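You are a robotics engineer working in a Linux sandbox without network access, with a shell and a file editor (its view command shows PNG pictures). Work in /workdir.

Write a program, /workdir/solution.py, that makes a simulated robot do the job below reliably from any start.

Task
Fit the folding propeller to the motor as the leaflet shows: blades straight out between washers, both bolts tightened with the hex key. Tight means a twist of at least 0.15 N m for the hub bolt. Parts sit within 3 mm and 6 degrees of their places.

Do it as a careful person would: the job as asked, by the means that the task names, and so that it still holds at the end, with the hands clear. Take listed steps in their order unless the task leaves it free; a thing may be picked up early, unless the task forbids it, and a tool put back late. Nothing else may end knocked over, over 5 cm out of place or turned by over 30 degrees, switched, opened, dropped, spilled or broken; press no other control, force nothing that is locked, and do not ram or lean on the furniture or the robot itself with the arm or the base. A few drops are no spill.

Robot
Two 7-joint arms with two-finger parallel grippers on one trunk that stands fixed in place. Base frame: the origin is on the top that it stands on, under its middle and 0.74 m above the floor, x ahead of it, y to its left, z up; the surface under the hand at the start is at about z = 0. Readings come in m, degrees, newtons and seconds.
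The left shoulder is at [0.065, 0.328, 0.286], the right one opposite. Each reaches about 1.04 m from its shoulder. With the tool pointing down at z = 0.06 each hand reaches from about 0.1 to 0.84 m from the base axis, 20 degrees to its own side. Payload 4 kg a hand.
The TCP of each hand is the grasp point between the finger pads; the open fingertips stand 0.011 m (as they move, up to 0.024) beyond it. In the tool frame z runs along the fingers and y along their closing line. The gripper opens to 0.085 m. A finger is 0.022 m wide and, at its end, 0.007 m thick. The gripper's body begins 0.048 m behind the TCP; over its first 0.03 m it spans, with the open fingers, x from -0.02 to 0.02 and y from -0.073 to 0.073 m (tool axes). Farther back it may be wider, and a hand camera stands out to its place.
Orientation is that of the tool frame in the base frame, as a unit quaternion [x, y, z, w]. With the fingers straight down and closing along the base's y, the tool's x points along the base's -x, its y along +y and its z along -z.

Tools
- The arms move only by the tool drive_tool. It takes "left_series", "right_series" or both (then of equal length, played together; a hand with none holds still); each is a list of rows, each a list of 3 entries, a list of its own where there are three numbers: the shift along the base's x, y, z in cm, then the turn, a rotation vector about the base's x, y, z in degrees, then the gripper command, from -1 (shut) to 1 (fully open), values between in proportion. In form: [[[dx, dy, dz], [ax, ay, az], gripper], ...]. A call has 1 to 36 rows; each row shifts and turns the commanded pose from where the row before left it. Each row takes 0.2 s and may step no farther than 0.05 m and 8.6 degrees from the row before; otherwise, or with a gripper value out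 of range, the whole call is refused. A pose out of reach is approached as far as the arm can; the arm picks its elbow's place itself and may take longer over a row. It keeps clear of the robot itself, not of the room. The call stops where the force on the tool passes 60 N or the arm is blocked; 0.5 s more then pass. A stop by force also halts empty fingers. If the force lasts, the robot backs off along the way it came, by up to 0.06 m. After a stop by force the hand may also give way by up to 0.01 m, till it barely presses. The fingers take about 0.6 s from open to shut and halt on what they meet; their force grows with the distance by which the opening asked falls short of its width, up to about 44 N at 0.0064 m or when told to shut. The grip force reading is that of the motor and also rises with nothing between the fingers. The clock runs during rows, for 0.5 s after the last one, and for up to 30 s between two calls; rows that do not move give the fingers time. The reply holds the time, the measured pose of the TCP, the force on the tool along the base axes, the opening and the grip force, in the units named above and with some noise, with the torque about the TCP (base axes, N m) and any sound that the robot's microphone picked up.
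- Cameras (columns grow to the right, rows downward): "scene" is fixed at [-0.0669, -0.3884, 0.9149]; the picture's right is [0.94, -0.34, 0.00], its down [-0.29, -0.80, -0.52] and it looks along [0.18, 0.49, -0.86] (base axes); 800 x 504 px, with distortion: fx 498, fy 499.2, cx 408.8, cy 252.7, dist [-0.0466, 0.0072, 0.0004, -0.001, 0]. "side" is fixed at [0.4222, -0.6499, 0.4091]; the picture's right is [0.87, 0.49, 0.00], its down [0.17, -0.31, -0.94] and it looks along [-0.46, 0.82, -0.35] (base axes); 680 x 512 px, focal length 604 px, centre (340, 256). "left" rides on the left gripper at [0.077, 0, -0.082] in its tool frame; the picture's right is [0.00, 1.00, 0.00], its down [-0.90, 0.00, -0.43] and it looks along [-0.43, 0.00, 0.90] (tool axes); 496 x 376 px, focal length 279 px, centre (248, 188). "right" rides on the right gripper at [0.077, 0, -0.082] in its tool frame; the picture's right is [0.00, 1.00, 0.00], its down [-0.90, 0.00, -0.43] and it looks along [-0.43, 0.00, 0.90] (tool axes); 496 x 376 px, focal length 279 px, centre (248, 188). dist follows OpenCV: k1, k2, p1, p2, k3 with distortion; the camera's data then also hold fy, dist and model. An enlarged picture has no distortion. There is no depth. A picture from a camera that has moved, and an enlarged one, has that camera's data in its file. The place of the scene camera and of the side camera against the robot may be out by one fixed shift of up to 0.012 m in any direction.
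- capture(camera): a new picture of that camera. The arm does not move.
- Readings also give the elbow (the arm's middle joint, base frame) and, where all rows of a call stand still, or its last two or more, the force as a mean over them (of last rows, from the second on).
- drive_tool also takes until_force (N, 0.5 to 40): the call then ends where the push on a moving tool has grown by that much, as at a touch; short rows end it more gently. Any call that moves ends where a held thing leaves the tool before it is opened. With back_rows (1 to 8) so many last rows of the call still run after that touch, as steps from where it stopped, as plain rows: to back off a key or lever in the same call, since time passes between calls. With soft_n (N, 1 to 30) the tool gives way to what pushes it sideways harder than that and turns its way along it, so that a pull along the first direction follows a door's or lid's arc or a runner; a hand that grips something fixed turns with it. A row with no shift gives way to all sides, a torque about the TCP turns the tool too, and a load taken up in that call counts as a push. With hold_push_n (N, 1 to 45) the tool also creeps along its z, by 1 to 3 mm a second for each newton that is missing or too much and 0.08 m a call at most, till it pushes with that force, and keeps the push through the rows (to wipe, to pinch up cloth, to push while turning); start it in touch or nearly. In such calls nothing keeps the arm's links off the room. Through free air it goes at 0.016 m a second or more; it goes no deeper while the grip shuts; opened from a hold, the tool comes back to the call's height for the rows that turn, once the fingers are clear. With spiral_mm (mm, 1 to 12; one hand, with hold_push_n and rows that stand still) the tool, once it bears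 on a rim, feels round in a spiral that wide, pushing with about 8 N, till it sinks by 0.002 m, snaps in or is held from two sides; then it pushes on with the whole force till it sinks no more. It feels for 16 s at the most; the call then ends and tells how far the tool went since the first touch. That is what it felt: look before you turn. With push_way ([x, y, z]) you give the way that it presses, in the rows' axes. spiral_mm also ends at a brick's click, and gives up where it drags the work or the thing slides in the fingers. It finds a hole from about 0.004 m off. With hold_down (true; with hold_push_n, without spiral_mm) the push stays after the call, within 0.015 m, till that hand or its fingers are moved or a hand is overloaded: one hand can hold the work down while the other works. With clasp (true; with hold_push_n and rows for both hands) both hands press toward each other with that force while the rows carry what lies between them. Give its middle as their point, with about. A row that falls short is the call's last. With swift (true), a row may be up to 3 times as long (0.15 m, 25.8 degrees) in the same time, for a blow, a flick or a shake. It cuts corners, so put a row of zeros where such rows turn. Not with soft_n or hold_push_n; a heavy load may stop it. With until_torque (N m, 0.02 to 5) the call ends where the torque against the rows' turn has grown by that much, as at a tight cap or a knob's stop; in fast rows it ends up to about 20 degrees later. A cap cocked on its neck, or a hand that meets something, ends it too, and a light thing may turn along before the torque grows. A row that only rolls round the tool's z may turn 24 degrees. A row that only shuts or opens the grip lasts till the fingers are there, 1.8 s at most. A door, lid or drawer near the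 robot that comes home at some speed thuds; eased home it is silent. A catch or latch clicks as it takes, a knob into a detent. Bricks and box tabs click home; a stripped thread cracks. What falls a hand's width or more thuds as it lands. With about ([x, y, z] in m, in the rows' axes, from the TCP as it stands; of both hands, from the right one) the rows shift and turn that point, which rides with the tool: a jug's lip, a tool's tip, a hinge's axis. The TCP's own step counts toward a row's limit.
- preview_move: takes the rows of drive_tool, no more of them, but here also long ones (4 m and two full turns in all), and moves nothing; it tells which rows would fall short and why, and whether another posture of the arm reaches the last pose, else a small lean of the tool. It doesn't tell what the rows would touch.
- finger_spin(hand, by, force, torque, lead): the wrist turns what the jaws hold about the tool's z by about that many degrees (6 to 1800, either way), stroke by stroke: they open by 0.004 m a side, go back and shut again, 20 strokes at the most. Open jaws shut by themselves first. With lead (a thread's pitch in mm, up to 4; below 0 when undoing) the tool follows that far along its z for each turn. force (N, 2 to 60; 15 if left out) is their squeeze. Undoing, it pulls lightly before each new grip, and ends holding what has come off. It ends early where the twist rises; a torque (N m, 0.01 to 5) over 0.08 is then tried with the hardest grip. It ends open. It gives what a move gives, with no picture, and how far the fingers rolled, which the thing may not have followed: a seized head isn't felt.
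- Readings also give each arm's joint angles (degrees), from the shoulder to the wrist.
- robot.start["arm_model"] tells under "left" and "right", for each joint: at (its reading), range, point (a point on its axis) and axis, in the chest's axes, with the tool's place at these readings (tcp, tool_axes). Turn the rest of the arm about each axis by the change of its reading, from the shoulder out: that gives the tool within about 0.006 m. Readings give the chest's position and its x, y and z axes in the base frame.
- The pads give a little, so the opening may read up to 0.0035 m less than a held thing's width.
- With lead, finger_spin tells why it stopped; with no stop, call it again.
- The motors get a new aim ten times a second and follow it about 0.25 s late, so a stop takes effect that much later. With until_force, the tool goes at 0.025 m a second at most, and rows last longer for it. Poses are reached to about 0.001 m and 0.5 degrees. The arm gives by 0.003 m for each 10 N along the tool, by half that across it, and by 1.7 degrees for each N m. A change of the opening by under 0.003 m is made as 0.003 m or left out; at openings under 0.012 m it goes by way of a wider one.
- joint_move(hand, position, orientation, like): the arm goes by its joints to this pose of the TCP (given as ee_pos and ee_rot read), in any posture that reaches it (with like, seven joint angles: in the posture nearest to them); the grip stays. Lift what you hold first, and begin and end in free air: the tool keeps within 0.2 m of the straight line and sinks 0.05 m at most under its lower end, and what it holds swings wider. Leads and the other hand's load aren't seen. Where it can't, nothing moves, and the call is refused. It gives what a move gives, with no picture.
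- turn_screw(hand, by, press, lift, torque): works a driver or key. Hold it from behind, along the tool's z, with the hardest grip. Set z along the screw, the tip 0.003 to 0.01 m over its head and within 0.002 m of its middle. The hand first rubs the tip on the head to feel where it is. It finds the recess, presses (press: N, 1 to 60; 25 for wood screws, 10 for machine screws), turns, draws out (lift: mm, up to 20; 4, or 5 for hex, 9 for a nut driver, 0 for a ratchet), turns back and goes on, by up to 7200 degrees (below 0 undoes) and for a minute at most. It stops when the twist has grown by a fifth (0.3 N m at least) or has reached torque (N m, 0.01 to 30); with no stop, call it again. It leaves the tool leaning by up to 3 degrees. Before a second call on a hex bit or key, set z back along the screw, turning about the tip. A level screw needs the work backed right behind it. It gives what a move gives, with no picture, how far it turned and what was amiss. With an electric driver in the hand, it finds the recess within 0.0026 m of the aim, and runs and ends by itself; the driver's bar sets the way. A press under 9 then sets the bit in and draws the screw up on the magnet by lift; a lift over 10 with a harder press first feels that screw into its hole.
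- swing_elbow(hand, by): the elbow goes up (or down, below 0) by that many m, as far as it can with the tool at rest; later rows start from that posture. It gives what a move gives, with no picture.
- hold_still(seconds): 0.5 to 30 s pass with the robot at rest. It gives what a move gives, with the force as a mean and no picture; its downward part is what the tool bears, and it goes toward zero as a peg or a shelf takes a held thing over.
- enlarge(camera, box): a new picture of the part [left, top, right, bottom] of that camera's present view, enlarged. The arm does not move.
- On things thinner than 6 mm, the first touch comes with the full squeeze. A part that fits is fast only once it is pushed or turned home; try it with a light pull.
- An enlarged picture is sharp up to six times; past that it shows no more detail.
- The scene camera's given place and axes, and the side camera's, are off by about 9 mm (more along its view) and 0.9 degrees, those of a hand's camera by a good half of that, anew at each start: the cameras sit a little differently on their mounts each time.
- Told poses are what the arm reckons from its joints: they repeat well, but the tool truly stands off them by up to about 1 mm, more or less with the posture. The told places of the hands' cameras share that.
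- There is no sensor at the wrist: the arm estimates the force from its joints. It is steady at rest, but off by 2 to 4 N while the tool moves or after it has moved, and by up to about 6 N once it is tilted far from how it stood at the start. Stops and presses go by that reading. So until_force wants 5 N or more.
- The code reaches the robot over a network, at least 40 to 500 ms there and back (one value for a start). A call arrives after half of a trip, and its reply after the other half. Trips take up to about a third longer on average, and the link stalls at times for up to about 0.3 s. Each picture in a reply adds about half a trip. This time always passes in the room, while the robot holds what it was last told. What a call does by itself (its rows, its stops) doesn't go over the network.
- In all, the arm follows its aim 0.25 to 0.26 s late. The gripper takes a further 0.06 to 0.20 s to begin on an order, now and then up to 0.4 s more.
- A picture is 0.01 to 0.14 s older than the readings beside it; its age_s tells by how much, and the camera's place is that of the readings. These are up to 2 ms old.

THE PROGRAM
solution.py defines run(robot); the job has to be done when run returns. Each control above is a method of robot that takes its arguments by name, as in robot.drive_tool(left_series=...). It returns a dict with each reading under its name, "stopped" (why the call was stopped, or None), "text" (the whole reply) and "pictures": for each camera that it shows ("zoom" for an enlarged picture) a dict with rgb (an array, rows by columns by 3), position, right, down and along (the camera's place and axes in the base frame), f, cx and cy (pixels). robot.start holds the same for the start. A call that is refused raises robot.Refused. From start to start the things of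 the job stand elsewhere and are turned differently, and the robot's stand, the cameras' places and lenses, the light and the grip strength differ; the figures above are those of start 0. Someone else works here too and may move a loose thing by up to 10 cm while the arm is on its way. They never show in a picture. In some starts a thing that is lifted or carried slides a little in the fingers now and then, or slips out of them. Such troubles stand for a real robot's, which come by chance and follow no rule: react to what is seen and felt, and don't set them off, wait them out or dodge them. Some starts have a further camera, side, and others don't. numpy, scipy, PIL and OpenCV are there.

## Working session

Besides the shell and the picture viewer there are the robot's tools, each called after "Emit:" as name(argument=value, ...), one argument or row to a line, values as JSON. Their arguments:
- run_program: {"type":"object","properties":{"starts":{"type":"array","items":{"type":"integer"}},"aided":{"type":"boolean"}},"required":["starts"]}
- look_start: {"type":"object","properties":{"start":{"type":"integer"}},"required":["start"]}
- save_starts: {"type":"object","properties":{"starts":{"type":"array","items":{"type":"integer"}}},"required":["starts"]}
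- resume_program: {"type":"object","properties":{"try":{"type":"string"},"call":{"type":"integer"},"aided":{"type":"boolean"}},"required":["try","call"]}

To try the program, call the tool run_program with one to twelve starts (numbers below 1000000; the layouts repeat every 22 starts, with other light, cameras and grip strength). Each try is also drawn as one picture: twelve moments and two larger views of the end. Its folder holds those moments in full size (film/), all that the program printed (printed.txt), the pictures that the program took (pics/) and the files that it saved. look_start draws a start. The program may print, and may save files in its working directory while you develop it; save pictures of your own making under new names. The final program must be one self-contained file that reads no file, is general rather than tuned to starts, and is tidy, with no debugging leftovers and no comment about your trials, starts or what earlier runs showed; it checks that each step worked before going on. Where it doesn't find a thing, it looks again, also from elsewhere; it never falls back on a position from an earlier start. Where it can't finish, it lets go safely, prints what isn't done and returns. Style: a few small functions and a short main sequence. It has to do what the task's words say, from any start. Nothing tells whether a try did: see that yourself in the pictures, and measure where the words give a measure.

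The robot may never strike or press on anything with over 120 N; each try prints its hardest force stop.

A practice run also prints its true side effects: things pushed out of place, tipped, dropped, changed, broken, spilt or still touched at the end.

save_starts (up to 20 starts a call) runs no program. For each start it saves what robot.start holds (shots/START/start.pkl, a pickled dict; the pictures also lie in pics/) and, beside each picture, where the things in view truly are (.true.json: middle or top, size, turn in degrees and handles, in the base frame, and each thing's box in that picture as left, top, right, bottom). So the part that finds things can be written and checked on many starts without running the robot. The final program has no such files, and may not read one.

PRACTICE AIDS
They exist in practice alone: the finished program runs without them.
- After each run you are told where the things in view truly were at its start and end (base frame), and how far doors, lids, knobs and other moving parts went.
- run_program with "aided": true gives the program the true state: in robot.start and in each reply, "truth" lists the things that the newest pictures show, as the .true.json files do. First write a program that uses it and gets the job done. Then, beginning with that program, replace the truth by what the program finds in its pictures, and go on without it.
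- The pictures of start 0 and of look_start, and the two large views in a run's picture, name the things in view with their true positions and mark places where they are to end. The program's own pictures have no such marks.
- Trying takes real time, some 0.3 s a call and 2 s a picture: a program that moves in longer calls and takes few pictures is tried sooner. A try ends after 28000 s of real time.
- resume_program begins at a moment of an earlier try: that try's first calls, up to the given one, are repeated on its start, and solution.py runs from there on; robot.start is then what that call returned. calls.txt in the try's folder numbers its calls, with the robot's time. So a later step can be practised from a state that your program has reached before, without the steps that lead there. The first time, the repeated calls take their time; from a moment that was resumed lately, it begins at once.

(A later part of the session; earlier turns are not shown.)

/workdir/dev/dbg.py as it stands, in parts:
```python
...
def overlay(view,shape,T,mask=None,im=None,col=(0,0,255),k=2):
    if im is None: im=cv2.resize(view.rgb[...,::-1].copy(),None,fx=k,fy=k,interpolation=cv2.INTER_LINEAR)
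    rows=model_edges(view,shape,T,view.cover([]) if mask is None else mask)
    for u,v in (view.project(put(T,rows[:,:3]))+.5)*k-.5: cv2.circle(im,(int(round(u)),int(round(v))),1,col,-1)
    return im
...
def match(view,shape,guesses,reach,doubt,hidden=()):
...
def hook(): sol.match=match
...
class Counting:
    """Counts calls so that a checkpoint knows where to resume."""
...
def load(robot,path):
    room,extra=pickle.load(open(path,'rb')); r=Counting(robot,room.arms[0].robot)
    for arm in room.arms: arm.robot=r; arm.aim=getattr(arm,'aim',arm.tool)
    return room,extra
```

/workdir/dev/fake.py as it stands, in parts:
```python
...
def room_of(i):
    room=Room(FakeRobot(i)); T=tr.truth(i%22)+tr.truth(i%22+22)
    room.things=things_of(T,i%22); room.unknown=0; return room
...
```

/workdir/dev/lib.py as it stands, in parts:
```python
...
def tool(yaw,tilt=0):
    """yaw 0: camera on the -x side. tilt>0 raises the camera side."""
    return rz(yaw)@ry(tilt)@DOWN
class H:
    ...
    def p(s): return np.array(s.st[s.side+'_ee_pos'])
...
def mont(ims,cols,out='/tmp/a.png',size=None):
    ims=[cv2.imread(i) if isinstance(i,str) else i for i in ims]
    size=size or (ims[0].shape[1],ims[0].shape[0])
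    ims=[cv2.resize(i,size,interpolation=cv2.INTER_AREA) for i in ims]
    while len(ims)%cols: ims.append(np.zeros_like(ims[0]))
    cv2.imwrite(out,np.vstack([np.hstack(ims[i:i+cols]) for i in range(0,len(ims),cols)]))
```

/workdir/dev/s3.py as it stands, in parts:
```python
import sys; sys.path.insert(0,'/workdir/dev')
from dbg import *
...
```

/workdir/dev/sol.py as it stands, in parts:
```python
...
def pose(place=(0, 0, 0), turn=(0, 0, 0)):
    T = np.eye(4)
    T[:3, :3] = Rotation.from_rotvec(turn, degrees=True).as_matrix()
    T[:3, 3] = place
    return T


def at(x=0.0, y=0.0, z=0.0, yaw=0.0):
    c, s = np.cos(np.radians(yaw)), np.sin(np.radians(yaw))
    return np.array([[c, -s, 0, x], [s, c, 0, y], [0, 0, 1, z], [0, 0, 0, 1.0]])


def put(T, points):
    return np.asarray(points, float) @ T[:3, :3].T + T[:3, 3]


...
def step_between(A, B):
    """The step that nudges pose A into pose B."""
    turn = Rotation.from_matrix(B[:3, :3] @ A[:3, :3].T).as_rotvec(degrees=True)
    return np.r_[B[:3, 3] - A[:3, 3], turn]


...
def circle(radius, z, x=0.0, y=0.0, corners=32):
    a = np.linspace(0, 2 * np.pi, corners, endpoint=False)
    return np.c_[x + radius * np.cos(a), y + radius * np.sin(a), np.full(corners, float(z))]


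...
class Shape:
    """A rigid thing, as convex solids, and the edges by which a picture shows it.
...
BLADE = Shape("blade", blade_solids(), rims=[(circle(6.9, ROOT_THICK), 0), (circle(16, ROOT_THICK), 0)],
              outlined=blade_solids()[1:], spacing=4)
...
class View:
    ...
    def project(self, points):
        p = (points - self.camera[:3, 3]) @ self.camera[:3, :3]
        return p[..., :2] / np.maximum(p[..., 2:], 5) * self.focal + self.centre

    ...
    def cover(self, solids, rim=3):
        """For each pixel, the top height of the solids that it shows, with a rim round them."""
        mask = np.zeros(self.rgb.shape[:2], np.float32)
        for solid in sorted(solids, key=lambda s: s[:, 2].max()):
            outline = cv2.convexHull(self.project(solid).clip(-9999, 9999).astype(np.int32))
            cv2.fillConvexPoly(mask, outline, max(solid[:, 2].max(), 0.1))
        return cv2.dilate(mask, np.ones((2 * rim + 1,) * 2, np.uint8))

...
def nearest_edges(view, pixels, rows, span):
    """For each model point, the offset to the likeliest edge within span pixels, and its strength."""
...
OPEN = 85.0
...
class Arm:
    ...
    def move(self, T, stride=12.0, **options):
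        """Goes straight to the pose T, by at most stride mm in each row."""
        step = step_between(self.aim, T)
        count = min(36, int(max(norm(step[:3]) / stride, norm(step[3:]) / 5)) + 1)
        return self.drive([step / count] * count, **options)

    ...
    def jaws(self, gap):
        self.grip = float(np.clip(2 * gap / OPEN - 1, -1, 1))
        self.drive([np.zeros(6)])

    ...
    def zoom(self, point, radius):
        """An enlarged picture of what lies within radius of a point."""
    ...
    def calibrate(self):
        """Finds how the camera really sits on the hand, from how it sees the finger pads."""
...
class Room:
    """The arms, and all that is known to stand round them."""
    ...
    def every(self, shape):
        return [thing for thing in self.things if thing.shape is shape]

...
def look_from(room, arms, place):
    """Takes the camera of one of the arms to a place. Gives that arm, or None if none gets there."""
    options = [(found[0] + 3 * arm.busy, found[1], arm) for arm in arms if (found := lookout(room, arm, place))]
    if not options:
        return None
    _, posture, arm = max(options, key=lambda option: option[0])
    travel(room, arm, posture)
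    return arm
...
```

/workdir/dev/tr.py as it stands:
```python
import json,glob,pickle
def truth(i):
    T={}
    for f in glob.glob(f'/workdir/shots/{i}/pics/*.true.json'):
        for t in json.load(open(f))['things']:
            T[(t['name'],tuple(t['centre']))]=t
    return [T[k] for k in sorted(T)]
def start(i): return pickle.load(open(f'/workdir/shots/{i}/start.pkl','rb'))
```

```bash
cd /workdir; cat > solution.py <<'E'
import sys,os; os.environ['OMP_NUM_THREADS']='1'; sys.path.insert(0,'/workdir/dev')
from fake import *
import dbg; dbg.hook()
import sol,pickle,time
def run(robot):
    robot=dbg.Counting(robot); room=Room(robot); V=[]
    for arm in room.arms: arm.move(at(z=max(0,400-arm.tool[2,3]))@arm.tool,stride=30)
    arm=room.arms[0]; arm.calibrate(); arm.jaws(OPEN)
    room.things=room_of(0).things; room.unknown=0
    blade=max(room.every(BLADE),key=lambda t:t.pose[1,3]).pose
    for x,y in [(60,0),(190,0),(140,-100),(140,100)]:
        look_from(room,[arm],put(blade,(x,y,190)))
        for xx in (35,115,195) if y else ((20,90) if x<100 else (140,205)):
            V.append(arm.zoom(put(blade,(xx,0,5)),46))
    pickle.dump(dict(V=V,blade=blade),open('blade.pkl','wb'))
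E
```

```text
(no output)
```

Emit:
run_program(
  starts=[0],
  aided=true,
)

```text
start 0: the program ran to its end; ended at 51 s after 28 calls; force stops 0; side effects: none; picture: runs/026_start0/film.png
truly, at the start (base frame, m): propeller blade middle [0.197, 0.548, 0.007], turned 4.0 degrees; nylon washer middle [0.055, -0.075, 0.016], turned -90.0 degrees; nylon washer middle [0.102, -0.075, 0.016], turned -90.0 degrees; propeller blade middle [0.192, 0.681, 0.007], turned 6.0 degrees; nylon washer middle [0.055, -0.125, 0.016], turned -90.0 degrees; nylon washer middle [0.102, -0.125, 0.016], turned -90.0 degrees; clamp plate middle [0.099, -0.218, 0.004], turned -146.0 degrees; hub bolt middle [0.145, -0.075, 0.015], turned -90.0 degrees; hub bolt middle [0.171, -0.114, 0.012], turned -83.0 degrees; t-handle hex key middle [0.205, -0.1, 0.066], turned -90.0 degrees; leaflet middle [0.467, 0.18, 0.133], turned -84.0 degrees; tape measure middle [0.52, -0.27, 0.033], turned -107.0 degrees
truly, at the end (base frame, m): propeller blade middle [0.197, 0.548, 0.007], turned 4.0 degrees; nylon washer middle [0.055, -0.075, 0.016], turned -90.0 degrees; nylon washer middle [0.102, -0.075, 0.016], turned -90.0 degrees; propeller blade middle [0.192, 0.681, 0.007], turned 6.0 degrees; nylon washer middle [0.055, -0.125, 0.016], turned -90.0 degrees; nylon washer middle [0.102, -0.125, 0.016], turned -90.0 degrees; clamp plate middle [0.099, -0.218, 0.004], turned -146.0 degrees; hub bolt middle [0.145, -0.075, 0.015], turned -90.0 degrees; hub bolt middle [0.171, -0.114, 0.012], turned -83.0 degrees; washer carton middle [0.545, 0.755, 0.035], turned -86.0 degrees
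```

```bash
cd /workdir/dev; cat > b1.py <<'E'
from dbg import *
import lib
d=pickle.load(open('../runs/026_start0/blade.pkl','rb'))
lib.mont([overlay(v,BLADE,d['blade'],v.cover(v.hand),k=1) for v in d['V']],4,size=(496,376))
E
python3 b1.py
```

```text
(no output)
```

View /tmp/a.png

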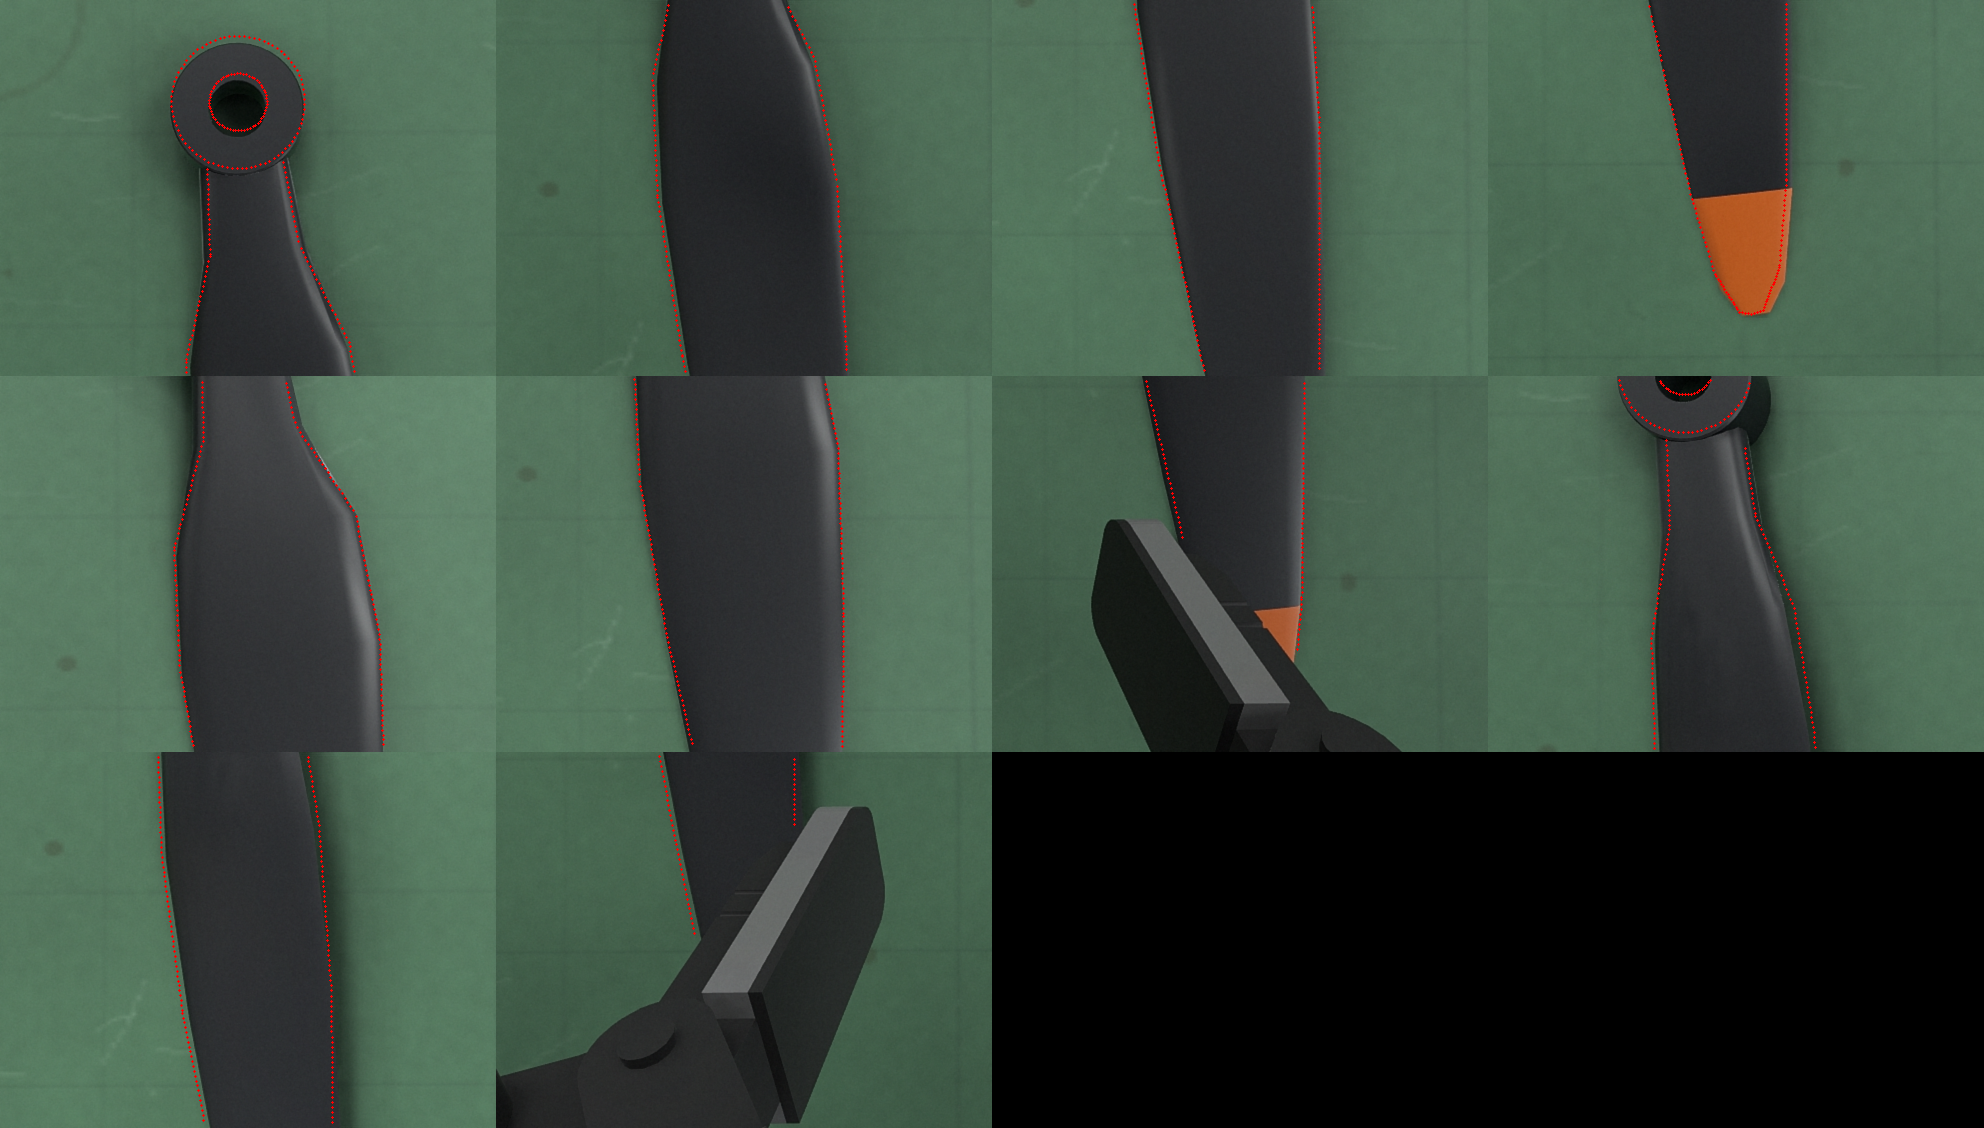

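```bash
cd /workdir/dev; cat > b2.py <<'E'
from dbg import *
import lib
from scipy.optimize import least_squares
from scipy.ndimage import map_coordinates,distance_transform_edt as edt
d=pickle.load(open('../runs/026_start0/blade.pkl','rb')); V=d['V']; T0=d['blade']
T0=sol.match(V[0],Shape('r',[],rims=BLADE.rims),[T0],4,(3,3,.01,.01,.01,.01)).pose@at(yaw=.3); print(step_between(d['blade'],T0))
SD=[];OK=[]
for v in V:
    r=cv2.GaussianBlur(v.rgb.astype(np.float32),(0,0),.7); g=(r[...,1]-(r[...,0]+r[...,2])/2)
    loc=cv2.dilate(g,np.ones((7,7)))
    m=(g<0.5*loc)|(g<4); m=cv2.morphologyEx(m.astype(np.uint8),cv2.MORPH_OPEN,np.ones((3,3)))>0
    SD.append(cv2.GaussianBlur(edt(~m)-edt(m),(0,0),.8)); OK.append(v.cover(v.hand,30)==0)
S0=np.array([(13,10.5,0,4),(35,12,10,3.5),(62,20,14,2.5),(92,22,12,2.2),(132,20,9,2),(170,16.5,7,1.5),(204,12.5,6,1.2),(226,8.5,5,1),(236,3.5,5,.8)],float)
a=np.radians(np.arange(0,360,10))
def cut(x,c,th,t): 
    y,z=c*np.cos(a),t*np.sin(a); th=np.radians(th); return np.c_[np.full(len(a),x),y*np.cos(th)-z*np.sin(th),5+y*np.sin(th)+z*np.cos(th)]
def pts(p):
    S=p[:S0.size].reshape(S0.shape); st=p[S0.size:S0.size+4]; off=p[S0.size+4:].reshape(-1,2); out=[]
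    T=T0@pose((0,0,0),st[:3])
    for k,v in enumerate(V):
        grp=[0,0,1,1,2,2,2,3,3,3][k]; TT=at(*off[grp])@T; C=[v.project(put(TT,cut(*s))) for s in S]; P=[]
        for i,(A,B) in enumerate(zip(C,C[1:])):
            dd=B.mean(0)-A.mean(0); n=np.array([-dd[1],dd[0]])
            for sg in (1,-1):
                P.append(np.linspace(A[np.argmax(A@n*sg)],B[np.argmax(B@n*sg)],13)[3 if i==0 else 0:])
        P.append(v.project(put(TT,[(S[-1,0],0,5)]*3)))
        P.append(v.project(put(TT,circle(16,10)[6:27])) if k==0 else np.zeros((0,2))); out.append(np.vstack(P))
    return out
p0=np.r_[S0.ravel(),np.zeros(4),np.zeros(8)]; sig=np.r_[np.tile([3,2,8,1.],9),1,1,1,1,.2,.2,[.6]*6]
use=[(P>4).all(1)&(P<(490,370)).all(1)&ok[P[:,1].clip(0,375).astype(int),P[:,0].clip(0,495).astype(int)] for P,ok in zip(pts(p0),OK)]
def res(p): return np.r_[np.concatenate([map_coordinates(sd,P[u].T[::-1],order=1,mode='nearest') for sd,P,u in zip(SD,pts(p),use)])*2,(p-p0)/sig]
r=least_squares(res,p0,loss='soft_l1',diff_step=None,x_scale=sig,max_nfev=60); print(r.x[:S0.size].reshape(S0.shape),r.x[S0.size:],np.median(abs(r.fun))/2,np.percentile(abs(r.fun),90)/2)
ims=[]
for v,P in zip(V,pts(r.x)):
    im=v.rgb[...,::-1].copy()
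    for u,w in P: cv2.circle(im,(int(round(u)),int(round(w))),1,(0,0,255),-1)
    ims.append(im)
lib.mont(ims[:8],4,size=(496,376))
E
python3 b2.py
```

```text
[ 1.56 -0.31  0.   -0.   -0.    0.3 ]
[[ 12.93  11.13  11.83   1.83]
 [ 34.58  12.76   3.65   1.48]
 [ 59.56  20.39  16.99   3.78]
 [ 91.23  22.49  14.66   3.63]
 [131.91  20.22  10.14   1.82]
 [170.94  16.62   7.54   1.5 ]
 [207.17  12.59   3.28   1.2 ]
 [228.58   8.54   1.88   1.  ]
 [236.43   3.61   4.57   0.8 ]] [ 0.79  1.53  0.11 -0.    0.06  0.18 -0.19 -0.18 -0.33  1.24  0.32 -1.66] 0.44383411307114606 2.083914917716212
```

View /tmp/a.png

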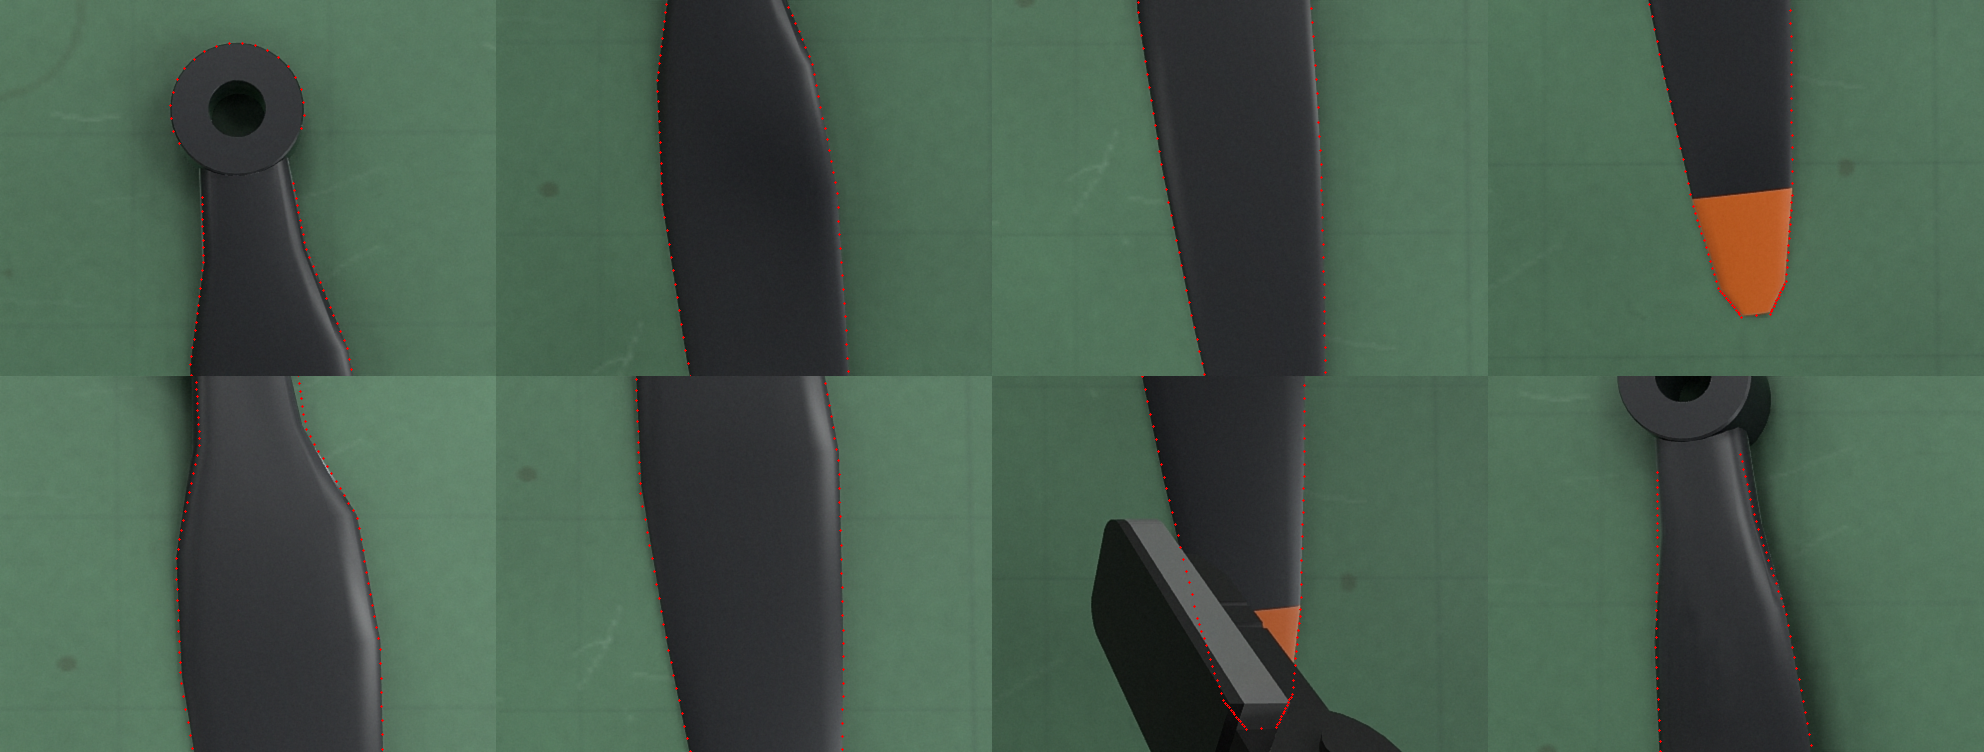

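```bash
cd /workdir/dev; cat > b3.py <<'E'
from dbg import *
import lib
from scipy.optimize import least_squares
d=pickle.load(open('../runs/026_start0/blade.pkl','rb')); V=d['V']; T0=d['blade']
T0=sol.match(V[0],Shape('r',[],rims=BLADE.rims),[T0],4,(3,3,.01,.01,.01,.01)).pose@at(yaw=.4)
OK=[v.cover(v.hand,30)==0 for v in V]
S0=np.array([(13,10.5,0,4,5),(35,12,8,3.5,6),(60,20,15,2.5,7),(91,22,13,2.2,7),(132,20,9,2,7),(171,16.5,7,1.5,7),(206,12.5,6,1.2,7),(228,8.5,5,1,7),(236,3.5,5,.8,7)],float)
a=np.radians(np.arange(0,360,10))
def cut(x,c,th,t,z0): 
    y,z=c*np.cos(a),t*np.sin(a); th=np.radians(th); return np.c_[np.full(len(a),x),y*np.cos(th)-z*np.sin(th),z0+y*np.sin(th)+z*np.cos(th)]
def pts(p):
    S=p[:S0.size].reshape(S0.shape); st=p[S0.size:S0.size+6]; off=p[S0.size+6:].reshape(-1,2); out=[]
    T=T0@pose(st[:3],st[3:])
    for k,v in enumerate(V):
        grp=[0,0,1,1,2,2,2,3,3,3][k]; TT=at(*off[grp])@T; C=[v.project(put(TT,cut(*s))) for s in S]; P=[]
        for i,(A,B) in enumerate(zip(C,C[1:])):
            dd=B.mean(0)-A.mean(0); n=np.array([-dd[1],dd[0]])/norm(dd)
            for sg in (1,-1):
                L=np.linspace(A[np.argmax(A@n*sg)],B[np.argmax(B@n*sg)],13)[3 if i==0 else 0:]; e=L[-1]-L[0]
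                P.append(np.c_[L,np.tile(np.array([-e[1],e[0]])*sg/norm(e),(len(L),1))])
        P.append(np.c_[v.project(put(TT,[(S[-1,0],0,S[-1,4])]*3)),np.tile(dd/norm(dd),(3,1))])
        for r in (16,6.9):
            L=v.project(put(TT,circle(r,10))); n=L-L.mean(0); P.append(np.c_[L,n/norm(n,axis=1)[:,None]])
        out.append(np.vstack(P))
    return out
p0=np.r_[S0.ravel(),np.zeros(6),np.zeros(8)]; sig=np.r_[np.tile([3,2,8,1.,2],9),2,2,3,.01,.01,1,[.3]*8]; p=p0.copy()
for span in (9,6,4,3):
    tg=[]
    for v,P,ok in zip(V,pts(p),OK):
        u=(P[:,:2]>4).all(1)&(P[:,:2]<(490,370)).all(1)&ok[P[:,1].clip(0,375).astype(int),P[:,0].clip(0,495).astype(int)]
        f,pw=nearest_edges(v,P[:,:2],np.c_[P[:,:3],P[:,2:],0*P[:,0]],span); tg.append((u&(pw>3),P[:,2:],(P[:,:2]*P[:,2:]).sum(1)+f))
    def res(p): return np.r_[np.concatenate([((P[:,:2]*n).sum(1)-w)[u] for P,(u,n,w) in zip(pts(p),tg)])*2,(p-p0)/sig]
    r=least_squares(res,p,loss='soft_l1',x_scale=sig,max_nfev=15); p=r.x
print(p[:S0.size].reshape(S0.shape),p[S0.size:],np.median(abs(r.fun))/2,np.percentile(abs(r.fun),90)/2)
ims=[]
for v,P in zip(V,pts(p)):
    im=v.rgb[...,::-1].copy(); im=cv2.convertScaleAbs(im,alpha=1.7)
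    for u,w in P[:,:2].clip(-99,999): cv2.circle(im,(int(round(u)),int(round(w))),1,(0,0,255),-1)
    ims.append(im)
lib.mont([ims[i] for i in (0,4,7)],3,size=(660,500))
E
python3 b3.py
```

```text
[[ 12.72  10.58   4.72   1.26   6.96]
 [ 35.35  12.09   6.39   1.69   6.54]
 [ 59.87  19.94  17.19   3.37   6.86]
 [ 90.44  22.11  15.07   1.83   6.65]
 [131.04  20.04  11.08   2.77   4.75]
 [169.8   16.62   8.04   1.5    3.49]
 [208.33  11.93   2.33   1.2    3.44]
 [227.43   7.89   1.17   1.     6.96]
 [234.54   3.29   2.6    0.8    6.8 ]] [-0.36 -0.34 -0.68 -0.    0.    0.07  0.07  0.24 -0.07 -0.08  0.04 -0.02 -0.04 -0.12] 0.20067721574508823 1.260871230071973
```

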